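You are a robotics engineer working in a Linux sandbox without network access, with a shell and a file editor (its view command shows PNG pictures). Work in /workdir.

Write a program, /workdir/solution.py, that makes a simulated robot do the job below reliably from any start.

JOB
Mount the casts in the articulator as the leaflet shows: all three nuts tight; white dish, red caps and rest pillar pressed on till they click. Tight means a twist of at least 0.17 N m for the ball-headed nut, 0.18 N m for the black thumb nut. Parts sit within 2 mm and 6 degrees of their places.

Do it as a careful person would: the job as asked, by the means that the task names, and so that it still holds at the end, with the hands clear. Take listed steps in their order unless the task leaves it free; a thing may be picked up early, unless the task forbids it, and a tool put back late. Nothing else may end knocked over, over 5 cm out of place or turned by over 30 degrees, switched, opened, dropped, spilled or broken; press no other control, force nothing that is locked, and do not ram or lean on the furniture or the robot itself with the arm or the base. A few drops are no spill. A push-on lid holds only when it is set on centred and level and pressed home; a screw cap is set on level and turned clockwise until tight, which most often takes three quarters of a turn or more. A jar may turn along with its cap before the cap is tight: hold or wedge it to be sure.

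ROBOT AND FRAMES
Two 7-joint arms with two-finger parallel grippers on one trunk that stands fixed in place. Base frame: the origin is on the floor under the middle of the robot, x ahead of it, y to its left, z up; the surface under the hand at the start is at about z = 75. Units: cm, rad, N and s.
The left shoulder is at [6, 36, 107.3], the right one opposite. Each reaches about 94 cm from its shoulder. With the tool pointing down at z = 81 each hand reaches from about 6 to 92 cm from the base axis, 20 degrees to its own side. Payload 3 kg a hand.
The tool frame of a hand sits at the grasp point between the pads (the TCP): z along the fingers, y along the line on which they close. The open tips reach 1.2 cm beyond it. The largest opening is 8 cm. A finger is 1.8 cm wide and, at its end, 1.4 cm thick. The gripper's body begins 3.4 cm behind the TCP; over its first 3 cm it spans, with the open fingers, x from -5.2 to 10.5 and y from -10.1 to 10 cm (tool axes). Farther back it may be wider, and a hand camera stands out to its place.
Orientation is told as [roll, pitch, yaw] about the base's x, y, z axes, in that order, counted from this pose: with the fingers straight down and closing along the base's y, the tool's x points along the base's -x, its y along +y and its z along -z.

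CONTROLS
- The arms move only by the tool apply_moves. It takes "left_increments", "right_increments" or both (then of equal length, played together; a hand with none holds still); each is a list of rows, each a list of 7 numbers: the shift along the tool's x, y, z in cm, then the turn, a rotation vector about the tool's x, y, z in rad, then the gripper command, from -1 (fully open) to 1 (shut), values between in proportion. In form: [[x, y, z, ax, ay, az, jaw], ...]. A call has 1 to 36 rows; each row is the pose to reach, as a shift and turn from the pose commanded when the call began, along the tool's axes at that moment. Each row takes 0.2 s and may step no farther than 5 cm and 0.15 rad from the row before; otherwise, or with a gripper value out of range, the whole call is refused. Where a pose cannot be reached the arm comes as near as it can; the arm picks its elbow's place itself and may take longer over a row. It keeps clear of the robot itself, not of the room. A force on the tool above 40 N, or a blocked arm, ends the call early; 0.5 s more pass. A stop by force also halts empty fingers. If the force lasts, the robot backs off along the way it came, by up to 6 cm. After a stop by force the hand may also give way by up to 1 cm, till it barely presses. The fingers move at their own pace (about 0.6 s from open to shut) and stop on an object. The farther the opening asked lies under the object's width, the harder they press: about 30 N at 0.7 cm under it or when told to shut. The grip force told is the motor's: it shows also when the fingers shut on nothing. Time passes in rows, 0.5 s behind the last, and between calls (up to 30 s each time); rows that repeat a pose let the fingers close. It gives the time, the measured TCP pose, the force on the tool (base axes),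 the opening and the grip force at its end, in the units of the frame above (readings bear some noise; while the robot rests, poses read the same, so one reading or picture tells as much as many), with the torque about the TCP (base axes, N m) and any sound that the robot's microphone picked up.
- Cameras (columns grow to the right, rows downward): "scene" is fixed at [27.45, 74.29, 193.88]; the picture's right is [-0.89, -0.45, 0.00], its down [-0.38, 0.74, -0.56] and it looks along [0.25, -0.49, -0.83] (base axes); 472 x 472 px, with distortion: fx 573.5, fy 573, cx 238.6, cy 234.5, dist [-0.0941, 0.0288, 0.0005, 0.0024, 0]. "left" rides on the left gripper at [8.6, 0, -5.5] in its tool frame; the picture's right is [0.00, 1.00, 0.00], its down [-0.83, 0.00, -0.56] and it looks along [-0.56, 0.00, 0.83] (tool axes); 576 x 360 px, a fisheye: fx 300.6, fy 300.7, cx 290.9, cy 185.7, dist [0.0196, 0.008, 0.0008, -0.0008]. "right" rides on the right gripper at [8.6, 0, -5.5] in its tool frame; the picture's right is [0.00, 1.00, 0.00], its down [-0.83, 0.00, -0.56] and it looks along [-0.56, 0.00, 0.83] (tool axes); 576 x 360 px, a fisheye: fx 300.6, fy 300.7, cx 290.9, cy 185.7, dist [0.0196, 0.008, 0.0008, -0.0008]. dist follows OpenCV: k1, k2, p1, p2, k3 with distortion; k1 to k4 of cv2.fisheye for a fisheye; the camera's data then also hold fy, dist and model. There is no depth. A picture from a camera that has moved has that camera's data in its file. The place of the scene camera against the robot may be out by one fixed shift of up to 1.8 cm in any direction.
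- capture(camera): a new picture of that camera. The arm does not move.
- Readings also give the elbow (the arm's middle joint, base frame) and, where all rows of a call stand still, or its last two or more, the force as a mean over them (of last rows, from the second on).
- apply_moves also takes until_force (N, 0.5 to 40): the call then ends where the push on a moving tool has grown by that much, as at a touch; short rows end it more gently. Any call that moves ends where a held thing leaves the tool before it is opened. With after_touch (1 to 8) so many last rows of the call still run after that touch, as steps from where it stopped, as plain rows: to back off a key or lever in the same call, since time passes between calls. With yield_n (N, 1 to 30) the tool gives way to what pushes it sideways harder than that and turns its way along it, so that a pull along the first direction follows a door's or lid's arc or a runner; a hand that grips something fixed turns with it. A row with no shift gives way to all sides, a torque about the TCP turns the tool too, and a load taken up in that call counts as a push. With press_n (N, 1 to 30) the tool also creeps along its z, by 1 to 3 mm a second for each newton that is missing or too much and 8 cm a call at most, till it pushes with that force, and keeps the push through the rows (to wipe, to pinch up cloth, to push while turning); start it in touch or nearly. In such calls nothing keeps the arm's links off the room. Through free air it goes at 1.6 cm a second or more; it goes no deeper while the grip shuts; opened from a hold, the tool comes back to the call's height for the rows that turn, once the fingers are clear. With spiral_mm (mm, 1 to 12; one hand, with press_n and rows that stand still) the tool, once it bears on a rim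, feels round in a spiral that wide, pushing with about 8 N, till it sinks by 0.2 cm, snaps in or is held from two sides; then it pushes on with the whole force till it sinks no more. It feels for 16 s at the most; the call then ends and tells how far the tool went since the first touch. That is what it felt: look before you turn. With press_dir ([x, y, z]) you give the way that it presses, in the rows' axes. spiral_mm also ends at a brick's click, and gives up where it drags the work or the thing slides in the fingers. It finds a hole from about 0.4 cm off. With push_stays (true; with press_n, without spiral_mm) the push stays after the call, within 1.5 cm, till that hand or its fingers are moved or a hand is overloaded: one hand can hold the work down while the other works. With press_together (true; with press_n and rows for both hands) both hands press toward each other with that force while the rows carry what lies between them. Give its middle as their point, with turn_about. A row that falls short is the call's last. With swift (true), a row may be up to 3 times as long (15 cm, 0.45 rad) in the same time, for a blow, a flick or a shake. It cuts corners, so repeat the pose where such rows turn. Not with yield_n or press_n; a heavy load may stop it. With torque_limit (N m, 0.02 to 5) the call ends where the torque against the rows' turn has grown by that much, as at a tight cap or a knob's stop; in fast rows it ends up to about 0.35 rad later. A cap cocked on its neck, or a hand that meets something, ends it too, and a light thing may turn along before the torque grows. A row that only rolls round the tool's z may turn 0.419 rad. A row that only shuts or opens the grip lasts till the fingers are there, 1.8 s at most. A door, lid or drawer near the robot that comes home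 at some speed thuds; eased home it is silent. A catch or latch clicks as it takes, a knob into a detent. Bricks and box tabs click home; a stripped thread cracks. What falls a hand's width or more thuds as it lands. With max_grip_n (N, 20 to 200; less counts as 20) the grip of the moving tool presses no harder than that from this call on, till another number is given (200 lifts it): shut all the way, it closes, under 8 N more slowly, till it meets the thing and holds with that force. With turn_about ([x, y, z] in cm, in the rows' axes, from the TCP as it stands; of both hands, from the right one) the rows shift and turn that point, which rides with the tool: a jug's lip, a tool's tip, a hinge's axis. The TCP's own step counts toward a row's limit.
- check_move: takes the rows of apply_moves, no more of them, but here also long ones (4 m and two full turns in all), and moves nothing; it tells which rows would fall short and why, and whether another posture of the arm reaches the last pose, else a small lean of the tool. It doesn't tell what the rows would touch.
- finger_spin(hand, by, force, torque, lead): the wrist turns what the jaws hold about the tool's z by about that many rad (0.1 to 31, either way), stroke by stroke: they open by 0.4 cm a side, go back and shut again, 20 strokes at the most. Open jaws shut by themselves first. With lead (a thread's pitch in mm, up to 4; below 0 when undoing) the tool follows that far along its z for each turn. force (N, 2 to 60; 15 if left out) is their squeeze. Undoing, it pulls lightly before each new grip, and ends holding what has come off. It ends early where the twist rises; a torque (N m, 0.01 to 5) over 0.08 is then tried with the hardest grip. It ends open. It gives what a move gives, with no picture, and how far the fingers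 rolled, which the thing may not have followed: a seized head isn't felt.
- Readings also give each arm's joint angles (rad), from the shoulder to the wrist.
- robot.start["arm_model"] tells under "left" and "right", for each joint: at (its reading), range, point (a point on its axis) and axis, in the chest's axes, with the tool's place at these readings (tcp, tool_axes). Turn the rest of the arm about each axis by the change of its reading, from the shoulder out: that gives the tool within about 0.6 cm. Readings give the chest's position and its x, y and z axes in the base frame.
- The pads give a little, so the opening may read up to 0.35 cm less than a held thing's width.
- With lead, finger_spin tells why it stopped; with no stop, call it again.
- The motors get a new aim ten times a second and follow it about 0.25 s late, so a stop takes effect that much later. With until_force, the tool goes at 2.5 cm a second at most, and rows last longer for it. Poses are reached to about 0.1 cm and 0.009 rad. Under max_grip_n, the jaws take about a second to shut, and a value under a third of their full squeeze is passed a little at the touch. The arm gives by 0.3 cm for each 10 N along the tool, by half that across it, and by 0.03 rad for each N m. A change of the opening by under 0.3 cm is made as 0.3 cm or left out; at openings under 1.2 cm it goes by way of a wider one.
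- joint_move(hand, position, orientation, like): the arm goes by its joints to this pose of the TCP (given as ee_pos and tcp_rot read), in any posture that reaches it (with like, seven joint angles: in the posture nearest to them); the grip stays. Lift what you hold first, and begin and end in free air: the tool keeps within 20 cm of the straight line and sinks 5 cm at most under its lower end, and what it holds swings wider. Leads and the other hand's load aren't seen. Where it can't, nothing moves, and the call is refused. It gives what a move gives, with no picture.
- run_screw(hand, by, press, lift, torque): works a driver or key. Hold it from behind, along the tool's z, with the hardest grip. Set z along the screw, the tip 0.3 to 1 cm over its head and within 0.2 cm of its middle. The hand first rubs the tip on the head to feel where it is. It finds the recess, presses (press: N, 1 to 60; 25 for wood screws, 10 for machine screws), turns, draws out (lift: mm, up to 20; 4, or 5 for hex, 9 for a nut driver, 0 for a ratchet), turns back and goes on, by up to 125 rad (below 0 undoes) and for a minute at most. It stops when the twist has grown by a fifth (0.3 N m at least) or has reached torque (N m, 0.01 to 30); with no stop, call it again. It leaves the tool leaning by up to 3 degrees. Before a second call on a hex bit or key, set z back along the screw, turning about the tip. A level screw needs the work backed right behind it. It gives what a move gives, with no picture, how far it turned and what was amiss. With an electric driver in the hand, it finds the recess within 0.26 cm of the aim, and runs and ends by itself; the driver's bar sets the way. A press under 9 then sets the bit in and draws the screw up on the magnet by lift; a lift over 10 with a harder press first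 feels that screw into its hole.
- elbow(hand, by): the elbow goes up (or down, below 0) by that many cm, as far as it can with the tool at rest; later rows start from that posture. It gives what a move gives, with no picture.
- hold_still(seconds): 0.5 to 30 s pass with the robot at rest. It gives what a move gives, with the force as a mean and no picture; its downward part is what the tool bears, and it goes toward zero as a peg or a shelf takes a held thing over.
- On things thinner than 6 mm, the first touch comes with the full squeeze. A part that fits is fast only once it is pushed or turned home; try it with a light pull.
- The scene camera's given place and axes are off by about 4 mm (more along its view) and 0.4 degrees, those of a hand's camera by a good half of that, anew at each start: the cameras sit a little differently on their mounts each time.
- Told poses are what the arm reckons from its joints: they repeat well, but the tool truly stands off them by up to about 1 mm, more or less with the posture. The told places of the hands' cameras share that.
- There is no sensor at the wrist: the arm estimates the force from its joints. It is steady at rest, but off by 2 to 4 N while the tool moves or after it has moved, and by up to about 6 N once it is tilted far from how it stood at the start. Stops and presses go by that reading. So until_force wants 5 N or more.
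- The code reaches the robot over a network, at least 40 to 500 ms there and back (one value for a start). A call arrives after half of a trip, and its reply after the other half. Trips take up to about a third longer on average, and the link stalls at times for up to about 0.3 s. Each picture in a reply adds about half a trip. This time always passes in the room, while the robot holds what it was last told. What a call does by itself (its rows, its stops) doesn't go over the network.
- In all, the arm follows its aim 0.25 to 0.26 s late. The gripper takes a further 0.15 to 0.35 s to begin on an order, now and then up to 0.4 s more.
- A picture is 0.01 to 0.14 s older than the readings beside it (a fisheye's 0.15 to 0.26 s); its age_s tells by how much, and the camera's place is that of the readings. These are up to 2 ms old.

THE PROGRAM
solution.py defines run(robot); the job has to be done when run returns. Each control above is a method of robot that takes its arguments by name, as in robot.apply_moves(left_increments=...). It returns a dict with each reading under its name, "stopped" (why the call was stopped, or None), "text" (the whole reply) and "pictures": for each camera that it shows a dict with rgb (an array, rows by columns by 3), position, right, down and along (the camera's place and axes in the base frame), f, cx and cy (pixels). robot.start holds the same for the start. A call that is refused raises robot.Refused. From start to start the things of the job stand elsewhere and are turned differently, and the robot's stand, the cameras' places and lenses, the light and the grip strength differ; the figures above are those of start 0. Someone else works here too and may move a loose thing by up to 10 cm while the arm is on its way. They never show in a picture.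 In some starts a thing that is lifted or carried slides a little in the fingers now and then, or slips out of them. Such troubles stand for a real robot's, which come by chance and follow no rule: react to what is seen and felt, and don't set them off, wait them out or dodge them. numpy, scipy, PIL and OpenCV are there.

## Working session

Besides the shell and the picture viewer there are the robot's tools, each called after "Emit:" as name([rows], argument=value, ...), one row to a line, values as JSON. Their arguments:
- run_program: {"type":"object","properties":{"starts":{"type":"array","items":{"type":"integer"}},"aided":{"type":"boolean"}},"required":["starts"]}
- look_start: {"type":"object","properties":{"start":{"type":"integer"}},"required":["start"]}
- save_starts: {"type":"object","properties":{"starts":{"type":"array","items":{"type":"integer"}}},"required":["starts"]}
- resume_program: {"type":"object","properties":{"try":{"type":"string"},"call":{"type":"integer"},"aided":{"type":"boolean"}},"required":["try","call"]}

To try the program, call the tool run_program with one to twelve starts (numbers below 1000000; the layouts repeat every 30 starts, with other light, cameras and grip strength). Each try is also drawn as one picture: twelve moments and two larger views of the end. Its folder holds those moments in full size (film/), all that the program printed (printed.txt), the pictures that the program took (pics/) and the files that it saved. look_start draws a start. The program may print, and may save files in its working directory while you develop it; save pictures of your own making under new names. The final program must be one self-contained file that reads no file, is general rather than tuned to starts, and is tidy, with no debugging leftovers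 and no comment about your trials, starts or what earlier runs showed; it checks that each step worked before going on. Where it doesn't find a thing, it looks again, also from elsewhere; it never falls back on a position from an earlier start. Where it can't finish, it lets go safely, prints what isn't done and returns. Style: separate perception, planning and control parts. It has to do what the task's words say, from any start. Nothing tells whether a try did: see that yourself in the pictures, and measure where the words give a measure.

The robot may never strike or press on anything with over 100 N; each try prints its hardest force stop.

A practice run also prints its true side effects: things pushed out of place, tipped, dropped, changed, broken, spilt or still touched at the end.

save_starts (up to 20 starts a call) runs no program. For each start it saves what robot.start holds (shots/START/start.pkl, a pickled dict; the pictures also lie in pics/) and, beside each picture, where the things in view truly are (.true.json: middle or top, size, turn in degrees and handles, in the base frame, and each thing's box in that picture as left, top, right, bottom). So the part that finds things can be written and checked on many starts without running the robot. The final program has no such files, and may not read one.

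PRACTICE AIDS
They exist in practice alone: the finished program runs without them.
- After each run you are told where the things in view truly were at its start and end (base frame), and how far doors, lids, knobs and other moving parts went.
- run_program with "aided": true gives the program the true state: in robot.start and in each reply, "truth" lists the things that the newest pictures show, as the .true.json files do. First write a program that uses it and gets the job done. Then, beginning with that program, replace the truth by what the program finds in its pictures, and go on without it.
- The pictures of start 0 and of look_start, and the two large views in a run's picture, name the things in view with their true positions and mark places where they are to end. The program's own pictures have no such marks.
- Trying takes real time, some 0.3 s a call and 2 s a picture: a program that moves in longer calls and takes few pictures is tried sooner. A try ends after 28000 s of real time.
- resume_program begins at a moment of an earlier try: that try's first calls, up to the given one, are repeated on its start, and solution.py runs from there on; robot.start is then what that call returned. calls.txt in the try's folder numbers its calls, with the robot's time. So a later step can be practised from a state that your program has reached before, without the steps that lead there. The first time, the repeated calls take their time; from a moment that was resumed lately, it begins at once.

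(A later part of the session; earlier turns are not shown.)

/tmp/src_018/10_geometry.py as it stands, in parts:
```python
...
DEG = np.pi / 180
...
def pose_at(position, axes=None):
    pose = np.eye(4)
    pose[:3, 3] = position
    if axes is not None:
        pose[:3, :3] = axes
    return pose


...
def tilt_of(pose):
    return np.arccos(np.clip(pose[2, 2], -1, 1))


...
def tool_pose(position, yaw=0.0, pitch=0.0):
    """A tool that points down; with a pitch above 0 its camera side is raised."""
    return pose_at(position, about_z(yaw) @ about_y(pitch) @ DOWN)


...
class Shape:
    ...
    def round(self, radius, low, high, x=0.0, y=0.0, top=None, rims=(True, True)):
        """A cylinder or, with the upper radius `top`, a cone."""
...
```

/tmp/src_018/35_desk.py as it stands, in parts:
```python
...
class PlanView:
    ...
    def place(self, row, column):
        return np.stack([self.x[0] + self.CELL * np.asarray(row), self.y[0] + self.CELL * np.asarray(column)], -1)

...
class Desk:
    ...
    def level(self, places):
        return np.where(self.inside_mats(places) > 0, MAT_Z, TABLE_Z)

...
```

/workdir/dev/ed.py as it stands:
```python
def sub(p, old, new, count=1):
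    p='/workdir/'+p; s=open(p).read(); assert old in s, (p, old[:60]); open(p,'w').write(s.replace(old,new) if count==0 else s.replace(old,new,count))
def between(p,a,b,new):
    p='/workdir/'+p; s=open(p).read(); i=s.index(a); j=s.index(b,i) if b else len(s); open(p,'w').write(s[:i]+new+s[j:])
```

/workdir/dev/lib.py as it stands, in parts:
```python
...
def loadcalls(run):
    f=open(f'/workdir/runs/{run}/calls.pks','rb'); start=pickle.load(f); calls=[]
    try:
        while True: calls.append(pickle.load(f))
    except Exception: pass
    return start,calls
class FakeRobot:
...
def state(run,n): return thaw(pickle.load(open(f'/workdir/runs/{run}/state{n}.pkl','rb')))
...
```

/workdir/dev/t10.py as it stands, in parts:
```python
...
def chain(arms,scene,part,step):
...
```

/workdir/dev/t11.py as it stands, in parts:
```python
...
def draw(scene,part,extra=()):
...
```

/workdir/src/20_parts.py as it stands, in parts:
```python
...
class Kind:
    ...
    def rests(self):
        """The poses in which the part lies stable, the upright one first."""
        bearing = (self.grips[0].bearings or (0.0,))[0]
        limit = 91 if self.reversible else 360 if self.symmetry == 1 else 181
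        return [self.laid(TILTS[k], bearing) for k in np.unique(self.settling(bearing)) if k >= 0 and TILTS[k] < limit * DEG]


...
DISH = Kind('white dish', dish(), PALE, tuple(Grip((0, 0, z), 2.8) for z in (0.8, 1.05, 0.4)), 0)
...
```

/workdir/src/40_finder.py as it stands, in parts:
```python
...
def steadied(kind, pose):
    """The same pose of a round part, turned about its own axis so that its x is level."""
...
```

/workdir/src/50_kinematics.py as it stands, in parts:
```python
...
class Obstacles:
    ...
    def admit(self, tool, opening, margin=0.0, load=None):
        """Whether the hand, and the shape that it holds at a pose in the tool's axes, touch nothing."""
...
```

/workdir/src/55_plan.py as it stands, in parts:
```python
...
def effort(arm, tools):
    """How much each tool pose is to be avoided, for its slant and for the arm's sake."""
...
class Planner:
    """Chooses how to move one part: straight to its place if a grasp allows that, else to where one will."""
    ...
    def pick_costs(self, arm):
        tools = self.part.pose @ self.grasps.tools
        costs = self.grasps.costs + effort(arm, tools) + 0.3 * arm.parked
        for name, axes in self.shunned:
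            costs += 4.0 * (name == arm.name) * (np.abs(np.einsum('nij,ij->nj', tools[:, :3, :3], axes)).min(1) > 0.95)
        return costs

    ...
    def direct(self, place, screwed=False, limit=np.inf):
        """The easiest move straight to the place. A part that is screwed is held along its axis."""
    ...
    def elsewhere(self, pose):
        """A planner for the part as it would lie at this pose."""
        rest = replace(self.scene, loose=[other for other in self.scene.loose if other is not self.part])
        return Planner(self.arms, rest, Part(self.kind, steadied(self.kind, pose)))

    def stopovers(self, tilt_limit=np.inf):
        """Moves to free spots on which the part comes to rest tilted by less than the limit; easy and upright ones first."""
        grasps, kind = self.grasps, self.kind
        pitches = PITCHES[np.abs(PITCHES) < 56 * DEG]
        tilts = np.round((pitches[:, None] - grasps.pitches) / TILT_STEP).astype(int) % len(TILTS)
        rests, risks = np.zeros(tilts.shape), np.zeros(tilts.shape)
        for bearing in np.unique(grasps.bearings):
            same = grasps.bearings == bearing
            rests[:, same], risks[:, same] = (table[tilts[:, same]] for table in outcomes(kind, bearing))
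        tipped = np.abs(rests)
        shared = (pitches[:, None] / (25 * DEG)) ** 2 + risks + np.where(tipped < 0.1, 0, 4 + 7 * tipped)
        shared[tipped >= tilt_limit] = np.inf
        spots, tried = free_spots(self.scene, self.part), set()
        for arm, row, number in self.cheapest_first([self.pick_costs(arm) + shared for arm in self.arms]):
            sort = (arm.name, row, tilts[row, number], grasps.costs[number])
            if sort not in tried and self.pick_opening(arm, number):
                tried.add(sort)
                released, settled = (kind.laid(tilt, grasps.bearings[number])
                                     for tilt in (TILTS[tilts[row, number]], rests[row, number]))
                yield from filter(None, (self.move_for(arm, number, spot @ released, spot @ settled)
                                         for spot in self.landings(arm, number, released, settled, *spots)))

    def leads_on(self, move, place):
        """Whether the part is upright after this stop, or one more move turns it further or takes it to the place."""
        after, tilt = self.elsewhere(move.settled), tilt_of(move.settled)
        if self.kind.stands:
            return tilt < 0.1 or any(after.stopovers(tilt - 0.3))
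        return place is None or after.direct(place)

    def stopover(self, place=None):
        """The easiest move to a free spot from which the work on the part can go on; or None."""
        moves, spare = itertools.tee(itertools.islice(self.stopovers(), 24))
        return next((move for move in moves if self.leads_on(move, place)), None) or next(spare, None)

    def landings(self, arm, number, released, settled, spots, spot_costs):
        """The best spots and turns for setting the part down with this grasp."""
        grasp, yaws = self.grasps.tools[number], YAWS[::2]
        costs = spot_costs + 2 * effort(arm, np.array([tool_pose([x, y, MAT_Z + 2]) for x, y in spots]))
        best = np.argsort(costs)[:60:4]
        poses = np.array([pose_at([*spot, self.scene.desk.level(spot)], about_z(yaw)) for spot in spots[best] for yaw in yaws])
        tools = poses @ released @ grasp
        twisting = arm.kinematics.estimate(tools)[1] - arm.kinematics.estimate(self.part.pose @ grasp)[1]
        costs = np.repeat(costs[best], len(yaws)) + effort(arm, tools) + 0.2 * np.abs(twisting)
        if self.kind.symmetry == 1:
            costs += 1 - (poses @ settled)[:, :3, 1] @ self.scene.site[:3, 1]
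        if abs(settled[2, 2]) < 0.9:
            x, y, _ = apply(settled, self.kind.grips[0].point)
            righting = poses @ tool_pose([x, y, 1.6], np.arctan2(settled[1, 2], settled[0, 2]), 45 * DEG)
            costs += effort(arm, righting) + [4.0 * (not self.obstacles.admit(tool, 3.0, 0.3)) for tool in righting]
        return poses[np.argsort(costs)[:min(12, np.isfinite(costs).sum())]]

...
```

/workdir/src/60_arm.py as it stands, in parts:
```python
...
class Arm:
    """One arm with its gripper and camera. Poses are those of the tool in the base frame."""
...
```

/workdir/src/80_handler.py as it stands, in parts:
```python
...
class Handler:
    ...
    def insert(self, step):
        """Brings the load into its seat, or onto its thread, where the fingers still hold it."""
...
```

```bash
cd /workdir/dev; cat > t14.py <<'E'
from t10 import *
import t11
import warnings; warnings.simplefilter('ignore')
run,n='018_start60',0
st,_=loadcalls(run); arms=[Arm(FakeRobot(st),h) for h in('left','right')]
scene=state(run,n); part=[p for p in scene.loose if p.kind is DISH][0]
part.pose=steadied(DISH,pose_at([62,-15,scene.desk.level(np.array([62,-15,0]))])@DISH.rests[2])
P=Planner(arms,scene,part)
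for m in itertools.islice(P.stopovers(),14): print(m.arm.name,m.settled[:3,3].round(),m.settled[:3,2].round(2),P.leads_on(m,None))
m=P.stopover(); part.pose=steadied(DISH,m.settled)
P=Planner(arms,scene,part)
for m in itertools.islice(P.stopovers(1.0),4): print('up',m.arm.name,m.settled[:3,3].round(),m.settled[:3,2].round(2),P.leads_on(m,None))
for m in itertools.islice(P.stopovers(),4): print(m.arm.name,m.settled[:3,3].round(),m.settled[:3,2].round(2),P.leads_on(m,None))
cv2.imwrite('/workdir/view/a.png',t11.draw(scene,part))
E
python3 t14.py
```

```text
left [70. 20. 77.] [0. 1. 0.] True
left [68. 22. 77.] [0.5  0.87 0.  ] True
left [70. 20. 77.] [0. 1. 0.] True
left [68. 22. 77.] [0.5  0.87 0.  ] True
left [70. 20. 77.] [0. 1. 0.] True
left [70. 20. 77.] [0. 1. 0.] True
left [70. 20. 77.] [0. 1. 0.] True
left [70. 20. 77.] [0.5  0.87 0.  ] True
left [64. 21. 77.] [-0.5  -0.87  0.  ] True
left [64. 21. 77.] [-0. -1.  0.] True
left [69. 22. 77.] [0. 1. 0.] True
left [68. 22. 77.] [0.5  0.87 0.  ] True
left [70. 20. 77.] [0. 1. 0.] True
left [70. 20. 77.] [0.5  0.87 0.  ] True
up left [73. 21. 76.] [0. 0. 1.] True
up left [73. 21. 76.] [0. 0. 1.] True
up left [73. 21. 76.] [0. 0. 1.] True
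up left [73. 21. 76.] [0. 0. 1.] True
left [70. 20. 77.] [0. 1. 0.] True
left [70. 20. 77.] [0.5  0.87 0.  ] True
left [67. 22. 77.] [0. 1. 0.] True
left [67. 22. 77.] [0.5  0.87 0.  ] True
```

```bash
cd /workdir/dev; cat > /tmp/e1.py <<'E'
import sys; sys.path.insert(0,'/workdir/dev')
from ed import *
p='src/55_plan.py'
sub(p,'''    def stopovers(self, tilt_limit=np.inf):''','''    def stopovers(self, tilt_limit=np.inf, limit=np.inf):''')
sub(p,'''[self.pick_costs(arm) + shared for arm in self.arms]):''','''[self.pick_costs(arm) + shared for arm in self.arms], limit):''')
between(p,'    def leads_on(self','    def landings(','''    def leads_on(self, move, place):
        """Whether the part is upright after this stop, or an easy move turns it further or takes it to the place."""
        after, tilt = self.elsewhere(move.settled), tilt_of(move.settled)
        if self.kind.stands:
            return tilt < 0.1 or any(after.stopovers(tilt - 0.3, 2.5 + 7 * tilt))
        return place is None or after.direct(place)

    def stopover(self, place=None):
        """The easiest move to a free spot from which the work on the part can go on; or None."""
        promising = (move for move in itertools.islice(self.stopovers(), 36) if self.leads_on(move, place))
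        return next(itertools.chain(promising, self.stopovers(tilt_of(self.part.pose) - 0.3), self.stopovers()), None)

''')
sub(p,'''tool_pose([x, y, 1.6], np.arctan2(settled[1, 2], settled[0, 2]), 45 * DEG)
            costs += effort(arm, righting) + [4.0 * (not self.obstacles.admit(tool, 3.0, 0.3)) for tool in righting]''',
'''tool_pose([x, y, 2.0], np.arctan2(settled[1, 2], settled[0, 2]), 45 * DEG)
            opening = min(8.0, self.grasps.widths[number] + 1.2)
            costs += effort(arm, righting) + [6.0 * (not self.obstacles.admit(tool, opening, 0.2)) for tool in righting]''')
E
python3 /tmp/e1.py; (time python3 t13.py 1 018_start42 018_start65 > /tmp/a1.txt 2>&1) 2>&1 | grep real & (time python3 t13.py 2 018_start60 017_start1 > /tmp/a2.txt 2>&1) 2>&1 | grep real; wait; cat /tmp/a1.txt /tmp/a2.txt
```

```text
real	4m45.355s
real	4m50.570s
start42 pin t88 [61. -4.] [ 8. -1.] NONE 10s
start42 rest pillar t180 [56. -0.] [ 3. -6.] NONE 15s
start65 ball-headed nut t90 [56. -5.] [5. 1.] NONE 11s
start65 ball-headed nut t90 [58. -8.] [8. 4.] NONE 10s
start65 red cap t90 [56. -6.] [7. 2.] NONE 10s
136
start60 thumb nut t0 [62. -1.] [ 2. -1.] NONE 21s
start1 ball-headed nut t90 [ 53. -16.] [ 5. -1.] NONE 10s
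start1 yellow cast t0 [50. -5.] [-7. -2.] NONE 4s
start1 red cap t90 [ 44. -26.] [ 13. -10.] NONE 3s
start1 rest pillar t90 [ 52. -18.] [ 6. -1.] NONE 9s
136
```

```bash
cd /workdir; cat src/60_arm.py src/80_handler.py; cat dev/hooks.py; cat dev/build.sh
```

```text
# =============================================================================
# Control: one arm
# =============================================================================

class Setback(Exception):
    """A step did not go as planned; it may be tried again after a new look."""


class Failure(Exception):
    """The job can't be finished."""


class Arm:
    """One arm with its gripper and camera. Poses are those of the tool in the base frame."""

    def __init__(self, robot, name):
        self.robot, self.name = robot, name
        self.kinematics = Kinematics(robot.start, name)
        self.side = self.kinematics.side
        self.camera = Camera()
        self.jaw, self.parked, self.clicked = -1.0, False, False
        self.reply = robot.start
        self.aim = self.pose        # the pose last commanded, from which rows are counted
        self.mount = inverse(self.pose) @ Picture(robot.start['pictures'][name], self.pose, self.opening, self.camera).told

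    def _reading(self, key):
        return self.reply[f'{self.name}_{key}']

    @property
    def pose(self):
        return pose_at(self._reading('ee_pos'), Rotation.from_euler('xyz', self._reading('tcp_rot')).as_matrix() @ DOWN)

    @property
    def yaw(self):
        return yaw_of(self.pose[:3, :3] @ DOWN.T)

    @property
    def opening(self):
        return self._reading('gripper_width')

    @property
    def grip_force(self):
        return self._reading('finger_force')

    @property
    def joints(self):
        return np.array(self._reading('joint angles'))

    def call(self, control, **arguments):
        self.reply = getattr(self.robot, control)(**arguments)
        self.aim, self.parked = self.pose, False
        self.clicked |= any(sound in str(self.reply.get('heard')) for sound in ('snap', 'click'))
        return self.reply

    def rows(self, poses, **options):
        """Runs through the poses, one a row. Returns why it stopped early, if it did."""
        rows = [[*map(float, local[:3, 3]), *map(float, turn_of(local)), float(self.jaw)]
                for local in (inverse(self.aim) @ pose for pose in poses)]
        stopped = self.call('apply_moves', **{f'{self.name}_increments': rows}, **options)['stopped']
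        distance, angle = gap_between(self.pose, poses[-1])
        if not stopped and 'press_n' not in options and distance < 0.25 and angle < 0.03:
            self.aim = blend(poses[-1], self.pose, 0.35)
        return stopped

    def follow(self, goals, step=4.0, spin=0.14, rest=0, **options):
        """Goes in straight lines through the goals. Returns why it stopped early, if it did."""
        shortfalls = 0
        while True:
            poses, last = [], self.aim
            for goal in goals:
                distance, angle = gap_between(last, goal)
                count = int(np.ceil(max(distance / step, angle / spin) - 1e-3))
                poses += [blend(last, goal, (k + 1) / count) for k in range(count)]
                last = goal
            poses += [last] * max(rest, 1 - len(poses))
            batch, goals = poses[:36], poses[36:]
            stopped = self.rows(batch, **options)
            if stopped:
                return stopped
            distance, angle = gap_between(self.pose, batch[-1])
            if distance > 0.5 or angle > 0.04:
                shortfalls, goals = shortfalls + 1, goals or [last]
            if not goals or shortfalls == 3:
                return 'it fell short' if goals else None

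    def go(self, goals, **options):
        stopped = self.follow(goals, **options)
        if stopped:
            raise Setback(f'the {self.name} arm stopped on its way ({stopped})')

    def travel(self, goal, obstacles, load=None):
        """Goes to the goal over whatever stands between, first swinging the elbow to where it will keep clear."""
        opening = self.opening if load else max(self.opening, 4 * (1 - self.jaw))
        if not load and abs(self.joints[4]) > 2.1:
            self.unflip()

        def way():
            return route(self.kinematics, self.pose, self.joints[6], goal, obstacles, opening, load)
        poses = way()
        if better_posture(self.kinematics, self.joints, poses, obstacles):
            lift = next((h for h in range(8) if obstacles.admit(shifted(self.pose, UP * h), opening, 2.0, load)), 8)
            self.go([shifted(self.pose, UP * lift)], rest=1)
            self.swing_elbow(better_posture(self.kinematics, self.joints, way(), obstacles))
            poses = way()
        self.go(poses, rest=1)

    def unflip(self):
        """Takes a wrist that has flipped over back to its usual posture, high over the desk."""
        position, pitch = [55.0, 20.0 * self.side, 106.0], 0.25
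        self.follow([pose_at(place, self.pose[:3, :3]) for place in ([*self.pose[:2, 3], position[2]], position)], rest=1)
        usual = self.kinematics.posture(tool_pose(position, 0, pitch))
        self.call('joint_move', hand=self.name, position=position, orientation=[0.0, pitch, 0.0], like=usual.tolist())

    def swing_elbow(self, postures):
        """Goes through the postures, as far as the robot allows, with the tool where it is."""
        here = {'position': self._reading('ee_pos'), 'orientation': self._reading('tcp_rot')}
        with suppress(self.robot.Refused):
            for posture in postures:
                self.call('joint_move', hand=self.name, like=posture.tolist(), **here)

    def rise(self, lift):
        self.follow([raised(self.pose, lift)], step=2.0, rest=1)

    def park(self, obstacles=None):
        """Goes to the arm's own side, out of the other's way."""
        if not self.parked:
            rest = tool_pose([47, 48 if self.side > 0 else -36, 104], 0, 0.25)
            self.aim_jaws(8.0)
            self.travel(rest, obstacles) if obstacles else self.go([rest], rest=1)
            self.parked = True

    def settle(self, goal):
        """Goes to the goal through free air, and takes out what an earlier push has left of an error."""
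        self.go(sweep_to(self.kinematics, self.pose, self.joints[6], goal)[1:], rest=1)
        for _ in range(2):
            if gap_between(self.pose, goal)[0] > 0.08:
                self.aim = self.pose
                self.go([goal], rest=1)

    def hover(self, goal):
        """Comes down on the goal from a little higher, taking out what the arm lags on the way."""
        for lift in (0.25, 0.0):
            self.aim = self.pose
            self.go([shifted(goal, UP * lift)], step=1.5, rest=1)
        self.aim = self.pose

    def lower(self, goal, step=0.2, force=8):
        """Goes gently toward the goal. Returns whether it touched something on the way."""
        stopped = self.follow([goal], step=step, until_force=force)
        return stopped is not None

    def press(self, force, poses=None, **options):
        """Pushes straight down with this force, standing still or going through the poses."""
        down = -self.aim[2, :3]
        return self.rows(poses or [self.aim] * 7, press_n=force, press_dir=down.tolist(), **options)

    def spin(self, angle, torque, pitch):
        """Turns what lies between the fingers clockwise, stroke by stroke. Returns why it stopped early, if it did."""
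        stopped = self.call('finger_spin', hand=self.name, by=angle, force=20, torque=torque, lead=10 * pitch)['stopped']
        self.aim_jaws(self.opening)
        return stopped

    def aim_jaws(self, opening):
        """Sets the opening that the fingers take up with the next rows."""
        self.jaw = float(np.clip(1 - opening / 4, -1, 1))

    def set_jaws(self, opening, **options):
        self.aim_jaws(opening)
        return self.rows([self.aim] * 3, **options)

    def picture(self):
        reply = self.robot.capture(camera=self.name)
        return Picture(reply['pictures'][self.name], self.pose, self.opening, self.camera)


# =============================================================================
# Control: handling the parts
# =============================================================================

@dataclass
class Load:
    """A part in the fingers."""
    part: Part
    move: Move
    hold: np.ndarray        # its pose in the tool's axes
    origin: np.ndarray      # the tool's pose when it was taken

    @property
    def pose(self):
        return self.move.arm.pose @ self.hold

    @property
    def body(self):
        return self.part.kind.shape, self.hold

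    @property
    def lost(self):
        arm = self.move.arm
        return arm.opening < max(self.move.width - 0.6, 0.15) or arm.grip_force < 5


@dataclass
class Fitting:
    """A part that has been put into the articulator, and is yet to be made fast and checked."""
    step: Step
    part: Part
    arm: Arm
    place: np.ndarray       # in the lower frame's axes
    yaw: float              # of the tool when the part met its seat
    fast: bool = False      # whether it has clicked, or has been turned tight
    squared: bool = False   # whether the plate that the thumb nut holds has been set square


class Handler:
    """Picks parts up, sets them down and puts them into the articulator."""

    SEATED = 0.27           # how far over its place a part may stop and count as seated

    def __init__(self, lookout):
        self.lookout, self.scene, self.load = lookout, lookout.scene, None

    def pick(self, part, move, pictures):
        arm, kind = move.arm, part.kind
        clearance = apply(part.pose, kind.shape.corners)[:, 2].max() + 2.6 - (part.pose @ move.grasp)[2, 3]
        arm.aim_jaws(move.opening)
        arm.travel(raised(part.pose @ move.grasp, clearance), obstacles_of(self.scene))
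        self.lookout.recheck(arm, part, pictures)
        tool = part.pose @ move.grasp
        arm.hover(raised(tool, clearance - 0.7))
        if arm.lower(tool, step=0.5, force=10) and gap_between(arm.pose, tool)[0] > 0.35:
            arm.go([raised(tool, clearance)])
            raise Setback(f'the fingers met something over the {kind.name}')
        arm.set_jaws(0.0, max_grip_n=kind.squeeze)
        if abs(arm.opening - move.width) > 0.45:
            arm.set_jaws(move.opening)
            arm.go([raised(tool, clearance)])
            raise Setback(f'the fingers did not close right on the {kind.name}')
        hold = inverse(arm.pose) @ part.pose
        hold[1, 3] -= apply(hold, move.grasp[:3, 3])[1]
        self.load = Load(part, move, hold, arm.pose)
        arm.go([shifted(arm.pose, UP * (3.6 if part.in_holder else 1.5))], step=1.0)

    def shove(self, part, shove):
        arm = shove.arm
        self.lookout.park(but=arm)
        arm.aim_jaws(0.0)
        arm.travel(shifted(shove.start, 5 * UP), obstacles_of(self.scene))
        arm.hover(shifted(shove.start, 3.5 * UP))
        if not arm.lower(shove.start, step=0.5):
            arm.lower(shove.end, step=0.5)
            part.pose = shifted(part.pose, (arm.pose - shove.start)[:3, 3] * [1, 1, 0])
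        arm.rise(5.0)

    def check_grip(self):
        if self.load.lost:
            raise Setback(f'the {self.load.part.kind.name} has slipped out of the fingers')

    def carry(self, tool):
        self.check_grip()
        self.load.move.arm.travel(tool, obstacles_of(self.scene, self.load.part), self.load.body)
        self.check_grip()

    def let_go(self):
        """Opens the fingers, and takes them up clear of the part."""
        load, arm = self.load, self.load.move.arm
        load.part.pose = load.pose
        arm.set_jaws(min(8.0, load.move.width + RELEASE_SPARE))
        self.load = None
        arm.rise(apply(load.part.pose, load.part.kind.shape.corners)[:, 2].max() + 4.5 - arm.pose[2, 3])

    def set_down(self, tool, settled, sag=0.0):
        """Lowers the load, at this pose of the tool, till it stands. It may hang lower by the sag."""
        part, arm = self.load.part, self.load.move.arm
        self.carry(shifted(tool, UP * (sag + (3.8 if part.in_holder else 1.5))))
        arm.lower(shifted(tool, -0.8 * UP), step=0.3, force=7)
        self.let_go()
        part.pose = settled

    def put_back(self):
        """Takes the load back to where it lay. One that has slipped may have been caught again at its very end."""
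        load, arm = self.load, self.load.move.arm
        settled, sag = load.origin @ load.hold, 0.0
        if load.lost:
            arm.set_jaws(0.0)
            load.move = replace(load.move, width=arm.opening)
            self.check_grip()
            sag = FINGERTIP - apply(load.hold, load.part.kind.shape.corners)[:, 2].min()
            load.hold = shifted(load.hold, sag * UP)
        self.set_down(load.origin, settled, sag)

    def give_up_load(self):
        """Sets the load on whatever is under it, if it is still held. It is next looked for on the desk there."""
        load, arm, kind = self.load, self.load.move.arm, self.load.part.kind
        if not load.lost:
            arm.lower(shifted(arm.pose, (TABLE_Z - arm.pose[2, 3]) * UP), step=0.5)
        place = apply(load.pose, kind.shape.middle)
        load.part.pose = pose_at([*place[:2], self.scene.desk.level(place)]) @ kind.rests[-1 if kind.slender else 0]
        self.load = None
        arm.set_jaws(min(8.0, load.move.width + RELEASE_SPARE))
        arm.rise(3.0)

    def tool_for(self, step, turned, lift=0.0):
        """The tool's pose that holds the load this far over its place."""
        return shifted(self.scene.frame.pose @ self.scene.place_of(step) @ turned @ inverse(self.load.hold), UP * lift)

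    def height_over(self, step):
        return apply(inverse(self.scene.frame.pose), self.load.pose[:3, 3])[2] - step.place[2]

    def sight(self, step, turned):
        """Brings the load over its place, and measures both the load and the place on the way down."""
        load, arm, frame, seen = self.load, self.load.move.arm, self.scene.frame, []
        high = max(step.entry + 4, TABLE_Z + 11 - self.tool_for(step, turned)[2, 3])
        lifts, gripped = [high, step.entry + 0.9], load.hold
        for _ in range(5):
            lift = lifts.pop(0)
            if seen:
                arm.go([self.tool_for(step, turned, lift)], step=2.0, rest=1)
                self.check_grip()
            else:
                self.carry(self.tool_for(step, turned, lift))
            picture, before = arm.picture(), frame.pose
            fit = fit_held(step.kind, gripped, picture)
            if fit.score < 0.6 * FITTING or shows_hollow(step.kind, flipped(step.kind, fit.pose), [picture]):
                raise Setback(f'the {step.kind.name} has turned in the fingers')
            load.hold = inverse(picture.tool) @ fit.pose
            if gap_between(load.hold, gripped)[0] > 0.25:
                gripped = load.hold
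            seen.append(picture.masked(step.kind.shape, fit.pose))
            if not self.lookout.track(seen, self.scene.seat_of(step)):
                lifts, seen = [high + 10, high, step.entry + 0.9], []
            elif gap_between(before, frame.pose)[0] > 1.0:
                lifts, seen = [high, step.entry + 0.9], []
< truncated lines 335-347 >
...     if step.twist and tilt_of(load.hold @ pose_at([0, 0, 0], DOWN)) > 5 * DEG:
                raise Setback(f'the {step.kind.name} sits askew in the fingers')
            goal = shifted(self.tool_for(step, turned), shift * unit(arm.pose[:3, 0] * [1, 1, 0]))
            arm.hover(shifted(goal, UP * (step.entry + 0.3)))
            arm.clicked = False
            arm.lower(shifted(goal, -0.4 * UP), step=0.2 if step.entry < 3 else 0.35)
            self.check_grip()
            if self.height_over(step) < step.entry + 0.35 if step.twist else self.feel_home(step):
                return Fitting(step, load.part, arm, self.scene.place_of(step) @ turned, arm.yaw)
            arm.go([shifted(arm.pose, UP * (step.entry + 1.5 - self.height_over(step)))], step=1.0)
        raise Setback(f'the {step.kind.name} did not go into its place')

    def feel_home(self, step):
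        """Works a load that has stopped short down into its seat. Returns whether it is there."""
        arm, limit = self.load.move.arm, self.SEATED + 0.1 * step.clicks
        for _ in range(3):
            height = self.height_over(step)
            if height > limit and not arm.clicked:
                arm.press(10, [arm.aim] * 3, spiral_mm=3)
            if self.height_over(step) > height - 0.15:
                break
        return arm.clicked or self.height_over(step) <= limit


class Fastener:
    """Presses, screws and rights parts that sit in the articulator."""

    THREAD_PITCH = 0.125
    NUT_LEVEL = 1.75        # of the TCP over a nut's place: the fingertips stay clear of what the nut clamps

    def __init__(self, scene):
        self.scene = scene

    def over(self, fitting, height, turned=0.0):
        """The tool on the part's axis, this far over its place."""
        return tool_pose(apply(self.scene.frame.pose @ fitting.place, height * UP), fitting.yaw + turned)

    def across(self, arm, place, bearing):
        """The tool at a place of the articulator, with its pads closing along a bearing of the lower frame."""
        frame = self.scene.frame.pose
        tools = np.array([tool_pose(apply(frame, place), yaw_of(frame) + bearing + side * np.pi / 2) for side in (1, -1)])
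        return tools[np.argmin(arm.kinematics.strain(tools) + 0.1 * np.abs(arm.kinematics.estimate(tools)[1] - arm.joints[6]))]

    def come_to(self, arm, tool, opening):
        arm.aim_jaws(opening)
        arm.travel(shifted(tool, 3.5 * UP), obstacles_of(self.scene))
        arm.settle(tool)

    def twist(self, arm, tool, width, angle):
        """Grips a part with the tool at this pose, turns it anticlockwise by the angle and lets go."""
        self.come_to(arm, tool, width + 1.2)
        arm.set_jaws(0.0, max_grip_n=200)
        arm.follow([turned_about(arm.aim, about_z(angle), tool[:3, 3])], spin=0.05, rest=1)
        arm.set_jaws(width + RELEASE_SPARE)
        arm.rise(3.5)

    def press_home(self, fitting):
        """Pushes harder and harder till the part clicks; the last push is the hardest that the arm allows."""
        arm = fitting.arm
        for force in (20, 27, 30):
            if not arm.clicked:
                arm.press(force)
        if not arm.clicked:
            arm.lower(shifted(arm.pose, -2.0 * UP), step=0.06, force=33)
        fitting.fast = arm.clicked

    def poke_home(self, fitting):
        """The same with the shut fingertips on top of the part."""
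        arm, top = fitting.arm, fitting.step.kind.shape.corners[:, 2].max() + FINGERTIP
        self.come_to(arm, self.over(fitting, top + fitting.step.entry + 0.5), 0.0)
        if arm.lower(self.over(fitting, top - 0.5)):
            self.press_home(fitting)
        arm.rise(4.5)

    def start_thread(self, fitting):
        """Turns the nut that the fingers hold under a light push, so that the thread takes it."""
        arm, axis = fitting.arm, self.over(fitting, 0.0)[:3, 3]
        arm.press(7, [arm.aim] * 3)
        angles = [*np.linspace(0, FIRST_TURN, 26)[1:], FIRST_TURN]
        arm.press(7, [turned_about(arm.aim, about_z(-angle), axis) for angle in angles], torque_limit=0.3)

    def restart_thread(self, fitting):
        """Turns a nut that the thread has not taken back, and starts it anew."""
        arm, height, width = fitting.arm, fitting.step.entry + 1.1, fitting.step.kind.grips[0].width
        self.come_to(arm, self.over(fitting, height, -FIRST_TURN), width + 1.2)
        arm.set_jaws(0.0, max_grip_n=200)
        arm.follow([self.over(fitting, height, angle) for angle in np.linspace(-FIRST_TURN, 0, 3)])
        self.start_thread(fitting)
        arm.set_jaws(width + RELEASE_SPARE)
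        arm.rise(4.5)

    def screw_down(self, fitting):
        """Spins a nut that is started on its thread till its twist is well over what is asked.

        Weak pads slip before that; the last round then makes sure of a smaller margin.
        """
        arm, step, tool = fitting.arm, fitting.step, self.over(fitting, self.NUT_LEVEL)
        self.come_to(arm, tool, step.kind.grips[0].width + 1.2)
        for margin in (1.45, 1.45, 1.45, 1.45, 1.1):
            arm.settle(tool)
            stopped = arm.spin(4 * np.pi, margin * step.twist, self.THREAD_PITCH)
            if stopped:
                break
        fitting.fast = 'torque' in (stopped or '')
        arm.set_jaws(step.kind.grips[0].width + 1.2)
        arm.rise(5.0)

    def square_plate(self, fitting):
        """Undoes the thumb nut a little, and turns back the orange plate, which the thread drags to the end of its play."""
        arm, plate = fitting.arm, self.scene.mounted_part(ORANGE_PLATE)
        fitting.fast = False
        self.twist(arm, self.over(fitting, self.NUT_LEVEL - 0.15, -1.5), THUMB_NUT.grips[0].width, 50 * DEG)
        self.twist(arm, self.across(arm, apply(plate.pose, 1.35 * UP), 0.0), ORANGE_PLATE.grips[0].width, 8 * DEG)
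        fitting.squared = True

    def plumb(self, arm, step):
        """Sets the pin upright in its guide: the pads square its head one way, then the other."""
        grip = step.kind.grips[0]
        for bearing in (np.pi / 2, 0.0):
            self.twist(arm, self.across(arm, apply(self.scene.place_of(step), grip.point) + 0.45 * UP, bearing), grip.width, 0.0)

# ---- development hooks: logging and checkpoints
import os, functools
KINDS = {k.name: k for k in [LOWER] + [s.kind for s in LEAFLET]}
TRUE = {'ball-headed nut':NUT,'black thumb nut':THUMB_NUT,'blue mounted cast':BLUE_CAST,'blue mounting plate':BLUE_PLATE,'cross brace':BRACE,'incisal pin':PIN,'lower articulator frame':LOWER,'orange mounting plate':ORANGE_PLATE,'red joint cap':CAP,'red wax bite':WAX,'square post':POST,'upper articulator frame':UPPER,'white incisal dish':DISH,'yellow mounted cast':YELLOW_CAST}
JOB = PRESS = None
def ps(p): return f'[{p[0,3]:.2f} {p[1,3]:.2f} {p[2,3]:.2f} y{yaw_of(p)/DEG:.1f} t{tilt_of(p)/DEG:.1f}]'
def dp(a, b): return f'{np.round(a[:3,3]-b[:3,3],2).tolist()} {np.round(turn_of(a[:3,:3]@b[:3,:3].T)/DEG,1).tolist()}'
def after(owner, name):
    def deco(note):
        old = owner[name] if isinstance(owner, dict) else getattr(owner, name)
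        @functools.wraps(old)
        def new(*a, **k):
            t = time.time(); r = old(*a, **k); note(r, time.time() - t, *a, **k); return r
        owner.__setitem__(name, new) if isinstance(owner, dict) else setattr(owner, name, new)
    return deco
def truth_near(kind, point, r=3):
    for _, _, reply in JOB.arms[0].robot.calls[::-1]:
        if reply.get('truth'):
            return [(t['centre'], t['yaw'], t['tilt']) for t in reply['truth'] if TRUE.get(t['name'], PILLAR) is kind and np.linalg.norm(np.subtract(t['centre'], point)) < r]
    return ''
def held():
    h = JOB.handler
    return ps(inverse(h.scene.frame.pose) @ h.load.pose) if h and h.load else ''
G = globals()
@after(G, 'find_scene')
def _(r, t, pictures): log('scene', f'{t:.0f}s', r and (round(r.desk.front), round(r.desk.right)), r and ' | '.join(f'{p.kind.name[:8]} {p.rating:.2f} {p.middle[0]:.0f},{p.middle[1]:.0f}' + (f' t{tilt_of(p.pose)/DEG:.0f}' if tilt_of(p.pose) > .1 else '') for p in r.others()))
@after(G, 'choose_site')
def _(r, t, arms, scene): log('site', f'{t:.0f}s', ps(scene.frame.pose), '->', ps(r))
@after(G, 'part_in_the_way')
def _(r, t, arms, scene): log('in the way', f'{t:.0f}s', r and r.kind.name)
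@after(Finder, 'find')
def _(r, t, self, kind, expected=None, thorough=False):
    if JOB and JOB.scene: log('  find', kind.name, f'{t:.1f}s', r and f'{r.rating:.2f} {ps(r.pose)} mid {r.middle.round(2).tolist()}', r and expected is not None and np.linalg.norm(r.middle - apply(expected, kind.shape.middle)), r and truth_near(kind, r.middle))
def _plan(r, t, self, *a, **k):
    if r is None: return log('  plan none', f'{t:.1f}s')
    a, b = self.part.pose @ r.grasp, r.target @ r.grasp
    log('  plan', f'{t:.1f}s', r.arm.name, 'direct' if r.settled is None else f'stop {ps(r.target)}->{ps(r.settled)}', 'open', float(r.opening), 'at', r.grasp[:3, 3], 'lean', np.arccos(-a[2, 2]) / DEG, np.arccos(-b[2, 2]) / DEG, 'yaw', yaw_of(a[:3, :3] @ DOWN.T) / DEG, yaw_of(b[:3, :3] @ DOWN.T) / DEG)
after(Planner, 'direct')(_plan); after(Planner, 'stopover')(_plan)
@after(G, 'shove_for')
def _(r, t, *a): log('  shove', f'{t:.1f}s', r and (r.arm.name, ps(r.start), ps(r.end)))
@after(Lookout, 'recheck')
def _(r, t, self, arm, part, pictures): log('  recheck', part.rating, part.middle, ps(part.pose))
@after(Handler, 'pick')
def _(r, t, self, part, move, pictures): log('  picked', move.arm.opening, move.arm._reading('finger_force'), 'hold-plan', dp(self.load.hold, inverse(move.grasp)))
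@after(G, 'fit_held')
def _(r, t, kind, hold, picture):
    new = inverse(picture.tool) @ r.pose; m = pose_at(kind.shape.middle); log('  held', f'{r.score:.2f} g{r.growth*100:.1f}', dp(new @ m, hold @ m), truth_near(kind, (r.pose @ m)[:3, 3]), (r.pose @ m)[:3, 3])
@after(G, 'fit_articulator')
def _(r, t, scene, pictures, guess):
    if guess is scene.frame.pose: log('  frame', f'{r.score:.2f} seen {r.seen:.2f}', dp(r.pose, guess), ps(r.pose))
@after(G, 'fit_seat')
def _(r, t, scene, seat, pictures): log('  seat', f'{r.score:.2f} n{r.count}', ps(inverse(scene.frame.pose) @ r.pose))
@after(G, 'fit_mounted')
def _(r, t, scene, step, place, pictures):
    kind = step.kind; tr = truth_near(kind, apply(scene.frame.pose @ r.pose, kind.shape.middle)); log('  mounted', f'{r.score:.2f} n{r.count} g{r.growth*100:.1f}', ps(r.pose), 'meant', ps(place), [(apply(inverse(scene.frame.pose), c).round(2).tolist(), y, ti) for c, y, ti in tr])
@after(Arm, 'hover')
def _(r, t, self, goal): log('  hover', dp(self.pose, goal), self._reading('force'))
@after(Arm, 'lower')
def _(r, t, self, goal, **k): log('  lower', r, dp(self.pose, goal), held(), self._reading('force'))
@after(Arm, 'press')
def _(r, t, self, force, poses=None, **k): log('  press', force, list(k), r, held(), f'{self.pose[2,3]:.2f}', self._reading('force'), self._reading('moment'), [l for l in self.reply['text'].split('\n') if not l.startswith(('left', 'right', 'chest', 't:', 'truth', 'stopped'))])
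@after(Arm, 'call')
def _(r, t, self, control, **k):
    if control != 'apply_moves': log('  ' + control, r['stopped'], r.get('fingers rolled'), ps(inverse(JOB.scene.frame.pose) @ self.pose @ pose_at([0, 0, 0], DOWN)) if JOB.scene else '', self.opening, self._reading('force'))
    elif r['stopped'] and not {'until_force', 'press_n'} & set(k): log('  STOP', r['stopped'], ps(self.pose))
    if r.get('heard'): log('  HEARD', r['heard'])
    global PRESS
    p = r.get('hardest press of base, trunk or arm so far')
    if p and p != PRESS: PRESS = p; log('  ARMPRESS', p, self.name, ps(self.pose), self._reading('elbow'))
@after(Lookout, 'calibrate')
def _(r, t, self, arm): log('calibrated', arm.name, arm.camera.mount_error[:3, 3], turn_of(arm.camera.mount_error) / DEG)
_free = Job.free_hands
def free_hands(self):
    e = __import__('sys').exc_info()[1]; log('!! SETBACK' if e else 'end', repr(e)); _free(self)
Job.free_hands = free_hands
def freeze(job):
    pp = lambda L: [(p.kind.name, p.pose, p.rating) for p in L]; s = job.scene; d = s.desk
    return dict(start={**job.arms[0].robot.start}, cams=[(a.camera.mount_error, a.camera.table_tone, a.jaw, a.parked) for a in job.arms], desk=(d.front, d.right, d.left, d.mats, d.leaflet, d.rough), frame=s.frame.pose, loose=pp(s.loose), mounted=pp(s.mounted), holders=s.holders, count=Recorder.count)
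def thaw(S):
    pp = lambda L: [Part(KINDS[n], p, r) for n, p, r in L]
    return Scene(Desk(*S['desk']), Part(LOWER, S['frame'], .5), pp(S['loose']), pp(S['mounted']), S['holders'], S['frame'])
OPT = dict(l.split(None, 1) for l in open('/workdir/dev/options.txt').read().splitlines() if l.strip())
_carry = Handler.carry
DROPS = eval(OPT.get('drop', '{}'))
def carry(self, tool):
    name, arm = self.load.part.kind.name, self.load.move.arm
    if DROPS.get(name) and DROPS[name].pop(0):
        rng = np.random.default_rng(int(abs(arm.pose[0, 3]) * 1000)); share = rng.uniform(0.2, 0.65)
        mid = shifted(arm.pose, share * (tool - arm.pose)[:3, 3] * [1, 1, 0] + UP); obs = obstacles_of(self.scene, self.load.part)
        while not obs.admit(mid, arm.opening, 1.0, self.load.body): mid = shifted(mid, UP)
        arm.travel(mid, obs, self.load.body); arm.set_jaws(self.load.move.width + 1.5); arm.set_jaws(0); log('  INJECTED drop', name, ps(mid))
    _carry(self, tool)
Handler.carry = carry
def work(self):
    global JOB; JOB = self
    if 'resume' in OPT:
        S = RESUMED; Recorder.count = S['count']; self.scene = self.lookout.scene = thaw(S); self.handler = Handler(self.lookout); self.fastener = Fastener(self.scene)
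        for a, c in zip(self.arms, S['cams']): a.call('hold_still', seconds=.5); a.camera.mount_error, a.camera.table_tone, a.jaw, a.parked = c
    else:
        self.persist(self.start); self.persist(self.set_up)
    exec(OPT.get('exec', ''), globals())
    while len(self.scene.mounted) < int(OPT.get('stop', 17)):
        n = len(self.scene.mounted); pickle.dump(freeze(self), open(f'state{n}.pkl', 'wb')); log(f'== {n}', LEAFLET[n].kind.name, 't', self.arms[0].robot.now)
        if str(n) in OPT.get('skip', '').split(): self.scene.mounted.append(Part(LEAFLET[n].kind, pose_at(LEAFLET[n].place))); continue
        self.persist(self.mount, LEAFLET[n])
    pickle.dump(freeze(self), open(f'state{len(self.scene.mounted)}.pkl', 'wb')); log('== 17 plumb t', self.arms[0].robot.now)
    if len(self.scene.mounted) == 17: self.persist(self.plumb_pin)
    log('== finished', 't', self.arms[0].robot.now)
Job.work = work
_run = run
def run(robot):
    global RESUMED
    RESUMED = pickle.load(open(OPT['resume'], 'rb')) if 'resume' in OPT else None
    _run(Recorder(robot, RESUMED and RESUMED['start']))
#!/bin/bash
# build.sh [dev files...]: concatenates src/*.py and the given dev files into solution.py
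cd /workdir; cat src/*.py "$@" > solution.py; python3 -m py_compile solution.py && wc -l solution.py
```

```bash
cd /workdir; cat src/70_lookout.py; cat dev/t8.py | head -40; cat dev/recorder.py
```

```text
# =============================================================================
# Control: looking
# =============================================================================

class Lookout:
    """Takes the pictures that keep the scene true."""

    SWEEPS = ((0.0, ((39, 34), (55, 34), (70, 34), (70, 11), (55, 11), (39, 11))),
              (0.7, ((44, 36), (60, 36), (74, 30), (62, 16), (58, -2), (42, 8))),
              (-0.7, ((36, 38), (52, 38), (68, 38), (68, 20), (52, 20), (36, 20))))

    def __init__(self, arms):
        self.arms, self.scene = arms, None

    def park(self, but=None):
        for arm in self.arms:
            if arm is not but and not arm.parked:
                arm.park(self.scene and obstacles_of(self.scene))

    def look_from(self, arm, pose):
        self.park(but=arm)
        arm.aim_jaws(8.0)
        arm.travel(pose, obstacles_of(self.scene))
        return arm.picture()

    def sweep(self, number):
        """Pictures of the whole desk from high above; each number gives other views."""
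        yaw, places = self.SWEEPS[number]
        pictures = []
        for arm in self.arms:
            self.park(but=arm if self.scene else None)
            for x, y in places:
                pose = tool_pose([x, arm.side * y, 106], arm.side * yaw, 0.25)
                arm.aim_jaws(8.0)
                arm.travel(pose, obstacles_of(self.scene)) if self.scene else arm.follow([pose], rest=1)
                pictures.append(arm.picture())
        return pictures

    def survey(self):
        """Finds the desk, the lower frame and as many of the parts as show."""
        pictures = []
        for number in range(len(self.SWEEPS)):
            pictures += self.sweep(number)
            for arm in self.arms:
                own = [picture for picture in pictures if picture.camera is arm.camera]
                learn_table_tone(own)
                calibrate_on_fingers(own[-1])
            self.scene = find_scene(pictures) or self.scene
            if self.scene and min(part.rating for part in self.scene.others()) > TRUSTED:
                break
        if not self.scene or self.scene.frame.rating < TRUSTED:
            raise Failure('the lower frame was not found')

    def finder(self, pictures, part, near=True):
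        known = [other for other in self.scene.others(part) if other.rating > TRUSTED]
        return Finder(pictures, self.scene.desk, known, part.middle if near else None)

    def search(self, part):
        """Looks over the whole desk for a part that is not where it was. A doubtful find is left to the close look."""
        pictures = []
        for number in range(len(self.SWEEPS)):
            pictures += self.sweep(number)
            found = self.finder(pictures, part, near=False).find(part.kind, thorough=True)
            if part.update(found):
                return
        if found is None or found.rating < 0.3 * TRUSTED:
            raise Failure(f'the {part.kind.name} was not found')
        part.pose = found.pose

    def relocate(self):
        """Looks from high above for an articulator that is not where it was."""
        frame = self.scene.frame
        for number in range(len(self.SWEEPS)):
            pictures = self.sweep(number)
            if self.track([pictures[k] for k in best_views(pictures, LOWER.shape, frame.pose, 4)]):
                frame.rating = 1.0
                return
        raise Failure('the articulator was not found')

    def inspect(self, arm, part, last):
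        """Measures a loose part from close by, ending with the tool turned much like `last`. Returns the pictures."""
        farther = 0.0
        for attempt in range(4):
            expected = part.middle
            pictures = [self.look_from(arm, pose) for pose in viewpoints(arm, self.scene, part, last, farther)]
            finder = self.finder(pictures, part)
            seen = pictures and (part.update(finder.find(part.kind, part.pose))
                                 or part.update(finder.find(part.kind, part.pose, thorough=True)))
            if seen and not farther and np.linalg.norm(part.middle - expected) < 3:
                return pictures
            if not seen and farther:
                break
            farther = 0.0 if seen else 13.0
        part.rating = 0.0
        raise Setback(f'the {part.kind.name} is not where it was')

    def recheck(self, arm, part, pictures):
        """A last look before the fingers come down."""
        pictures = pictures + [arm.picture()]
        now = self.finder(pictures[-1:], part).judge(part.kind, part.pose, 0.03)
        if now.rating < 0.6 * TRUSTED or np.linalg.norm(now.middle - part.middle) > 0.5:
            raise Setback(f'the {part.kind.name} has moved')
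        finder = self.finder(pictures, part)
        closer = finder.levelled(finder.judge(part.kind, part.pose, 0.05))
        if closer.rating > TRUSTED:
            part.pose = closer.pose

    def track(self, pictures, seat=None):
        """Takes the articulator's pose, and that of one mounted part in it, from the pictures. Returns whether they show it."""
        scene = self.scene
        fit = fit_articulator(scene, pictures, scene.frame.pose)
        if fit.score < FITTING:
            fit = find_articulator(scene, pictures)
        if fit.score < FITTING:
            return False
        scene.frame.pose = fit.pose
        if seat:
            fit = fit_seat(scene, seat, pictures)
            if fit.score > FITTING:
                seat.pose = squared(inverse(scene.frame.pose) @ fit.pose, seat.pose[2, 3])
        return True

    def calibrate(self, arm):
        """Learns how the arm's camera sits, from three views of the bare lower frame."""
        frame = self.scene.frame
        pictures = [self.look_from(arm, tool_pose(frame.middle + 12 * UP, arm.side * yaw * DEG)) for yaw in (-85, -15, 55)]
        if not self.track(pictures):
            frame.rating = 0.0
            raise Setback('the lower frame is not where it was')
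        sights = [(picture, LOWER.shape, False) for picture in pictures] + [(pictures[1], finger_marks(8.0), True)]
        calibrate(arm.camera, sights, FINE, frame.pose)
        self.track(pictures)

    def measure_mounted(self, arm, step, part, place):
        """The fit of a part that should sit at this place of the articulator, in the lower frame's axes.

        A doubtful first look, from where the hand stands, is followed by two from the sides.
        """
        scene, pictures = self.scene, [arm.picture()]
        for again in (False, True):
            part.pose = scene.frame.pose @ place
            if again:
                pictures = [self.look_from(arm, pose) for pose in viewpoints(arm, scene, part, arm.pose)[::-1]] or pictures
            self.track([picture.masked(*part.blocker) for picture in pictures])
            fit = fit_mounted(scene, step, place, pictures)
            if sits_right(step.kind, fit, place):
                break
        return fit
from lib import *
import time,os
for run in sys.argv[1:]:
    st,P=runpics(run); P=P[:8]; f=f'/tmp/scene_{run}.pkl'
    if not os.path.exists(f):
        for n in('left','right'):
            Q=[p for p in P if p.hand==n]; learn_table_tone(Q); calibrate_on_fingers(Q[0])
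        pickle.dump(freeze_scene(find_scene(P)),open(f,'wb'))
    scene=thaw(pickle.load(open(f,'rb'))); arms=[Arm(FakeRobot(st),n) for n in('left','right')]
    for p in scene.loose:
        if p.kind is DISH and tilt_of(p.pose)>3: p.pose=pose_at(p.middle-[0,0,.7])
    t0=time.time(); scene.site=choose_site(arms,scene); print(run,'site',ps(scene.frame.pose),ps(scene.site),'%.1f'%(time.time()-t0)); out=[]
    def show(part,m):
        global t0
        if not m: out.append(part.kind.name+' NONE')
        else:
            a,b=part.pose@m.grasp,m.target@m.grasp
            out.append(f"{part.kind.name[:6]} {m.arm.name[0]} {np.arccos(-a[2,2])/DEG:.0f}/{np.arccos(-b[2,2])/DEG:.0f}"+('' if m.settled is None else f' STOP t{tilt_of(part.pose)/DEG:.0f}>{tilt_of(m.target)/DEG:.0f}>{tilt_of(m.settled)/DEG:.0f}@{m.target[0,3]:.0f},{m.target[1,3]:.0f}')+(f' {time.time()-t0:.0f}s' if time.time()-t0>2 else ''))
        t0=time.time()
    while (part:=part_in_the_way(arms,scene)):
        m=Planner(arms,scene,part).stopover(); show(part,m)
        if not m: break
        part.pose=steadied(part.kind,m.settled)
    if scene.site is not scene.frame.pose: show(scene.frame,Planner(arms,scene,scene.frame).direct(scene.site)); scene.frame.pose=scene.site
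    for step in LEAFLET:
        part=[p for p in scene.loose if p.kind is step.kind][0]
        for stops in range(6):
            m=Planner(arms,scene,part).toward(scene.frame.pose@scene.place_of(step),step.twist>0,stops); show(part,m)
            if m and len(viewpoints(m.arm,scene,part,part.pose@m.grasp))<2: out.append('NOVIEW')
            if not m or m.settled is None: break
            part.pose=steadied(part.kind,m.settled)
        scene.loose.remove(part); scene.mounted.append(Part(step.kind,pose_at(step.place)))
    print('   ',' | '.join(out))


import pickle, time
_log = open('log.txt', 'a')
_t0 = time.time()
def log(*a):
    print(f'[{Recorder.count} {time.time() - _t0:.0f}s]', *[np.round(x, 2).tolist() if isinstance(x, (np.ndarray, np.floating)) else round(x, 2) if isinstance(x, float) else x for x in a], file=_log, flush=True)

class Recorder:
    """Development only: keeps every call and reply."""
    count = 0
    def __init__(self, robot, start=None):
        self._robot, self.start, self.Refused, self.calls, self.now = robot, start or robot.start, robot.Refused, [], 0
        self._file = open('calls.pks', 'wb'); pickle.dump(self.start, self._file)
    def __getattr__(self, name):
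        if name.startswith('__'): raise AttributeError(name)
        def call(**kw):
            r = getattr(self._robot, name)(**kw)
            Recorder.count += 1; self.now = r.get('t', self.now)
            self.calls = self.calls[-30:] + [(name, kw, r)]
            pickle.dump((Recorder.count, name, kw, r), self._file); self._file.flush()
            return r
        return call
```

```bash
cd /workdir; echo "drop {'post':[1],'pin':[1],'red cap':[0,1]}" > dev/options.txt; dev/build.sh dev/recorder.py dev/hooks.py; cd dev; ls /tmp/scene_* | head -20; timeout 500 python3 t8.py 018_start42 017_start35 2>&1 | cut -c1-900
```

```text
2861 solution.py
/tmp/scene_008_start30.pkl
/tmp/scene_008_start35.pkl
Traceback (most recent call last):
  File "/workdir/dev/t8.py", line 4, in <module>
    st,P=runpics(run); P=P[:8]; f=f'/tmp/scene_{run}.pkl'
         ~~~~~~~^^^^^
  File "/workdir/dev/lib.py", line 66, in runpics
    start, calls = pickle.load(open(f'/workdir/runs/{run}/calls.pkl', 'rb')); out = []; last = start; cams = {n: Camera(np.eye(4) if err is None else err[n]) for n in ('left', 'right')}
                               ~~~~^^^^^^^^^^^^^^^^^^^^^^^^^^^^^^^^^^^^^^^^
FileNotFoundError: [Errno 2] No such file or directory: '/workdir/runs/018_start42/calls.pkl'
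```

```bash
cd /workdir/dev; timeout 500 python3 t8.py 008_start30 008_start35 2>&1 | cut -c1-900
```

```text
008_start30 site [72.81 3.63 75.08 y-85.2 t0.0] [62.05 1.00 75.00 y-85.2 t0.0] 0.1
    wax bi r 3/0 STOP t3>0>0@75,-26 | lower  l 7/8 | white  r 0/0 | post l 6/8 | post l 7/8 | brace l 7/8 | ball-h r 0/0 | ball-h r 4/0 | blue p l 15/15 | yellow l 9/8 | wax bi r 0/0 | blue c r 7/8 | orange l 0/0 | upper  r 7/0 | pin r 7/8 | thumb  r 0/0 | red cap NONE | red ca r 27/30 STOP t174>180>180@78,-23 85s | red ca r 52/30 STOP t180>98>90@72,-25 6s | red ca r 45/30 STOP t90>15>0@72,-24 | red ca r 0/0 | rest p r 0/0 STOP t90>90>90@69,-31 | rest p r 45/38 STOP t90>8>0@69,-29 | rest p r 0/0
008_start35 site [56.24 1.13 75.09 y-103.3 t0.0] [56.24 1.13 75.09 y-103.3 t0.0] 0.1
    white  r 12/7 | post l 2/0 | post l 1/0 | brace l 0/0 | ball-h r 0/0 | ball-h r 0/0 | blue p l 15/15 | yellow l 8/7 | wax bi r 4/0 | blue c r 0/0 | orange l 0/0 | upper  r 6/0 | pin r 0/0 | thumb  r 0/0 | red ca r 0/0 | red ca r 0/0 | rest p r 40/30 STOP t168>98>90@52,-31 | rest p r 45/38 STOP t90>8>0@52,-29 | rest p r 0/0
```

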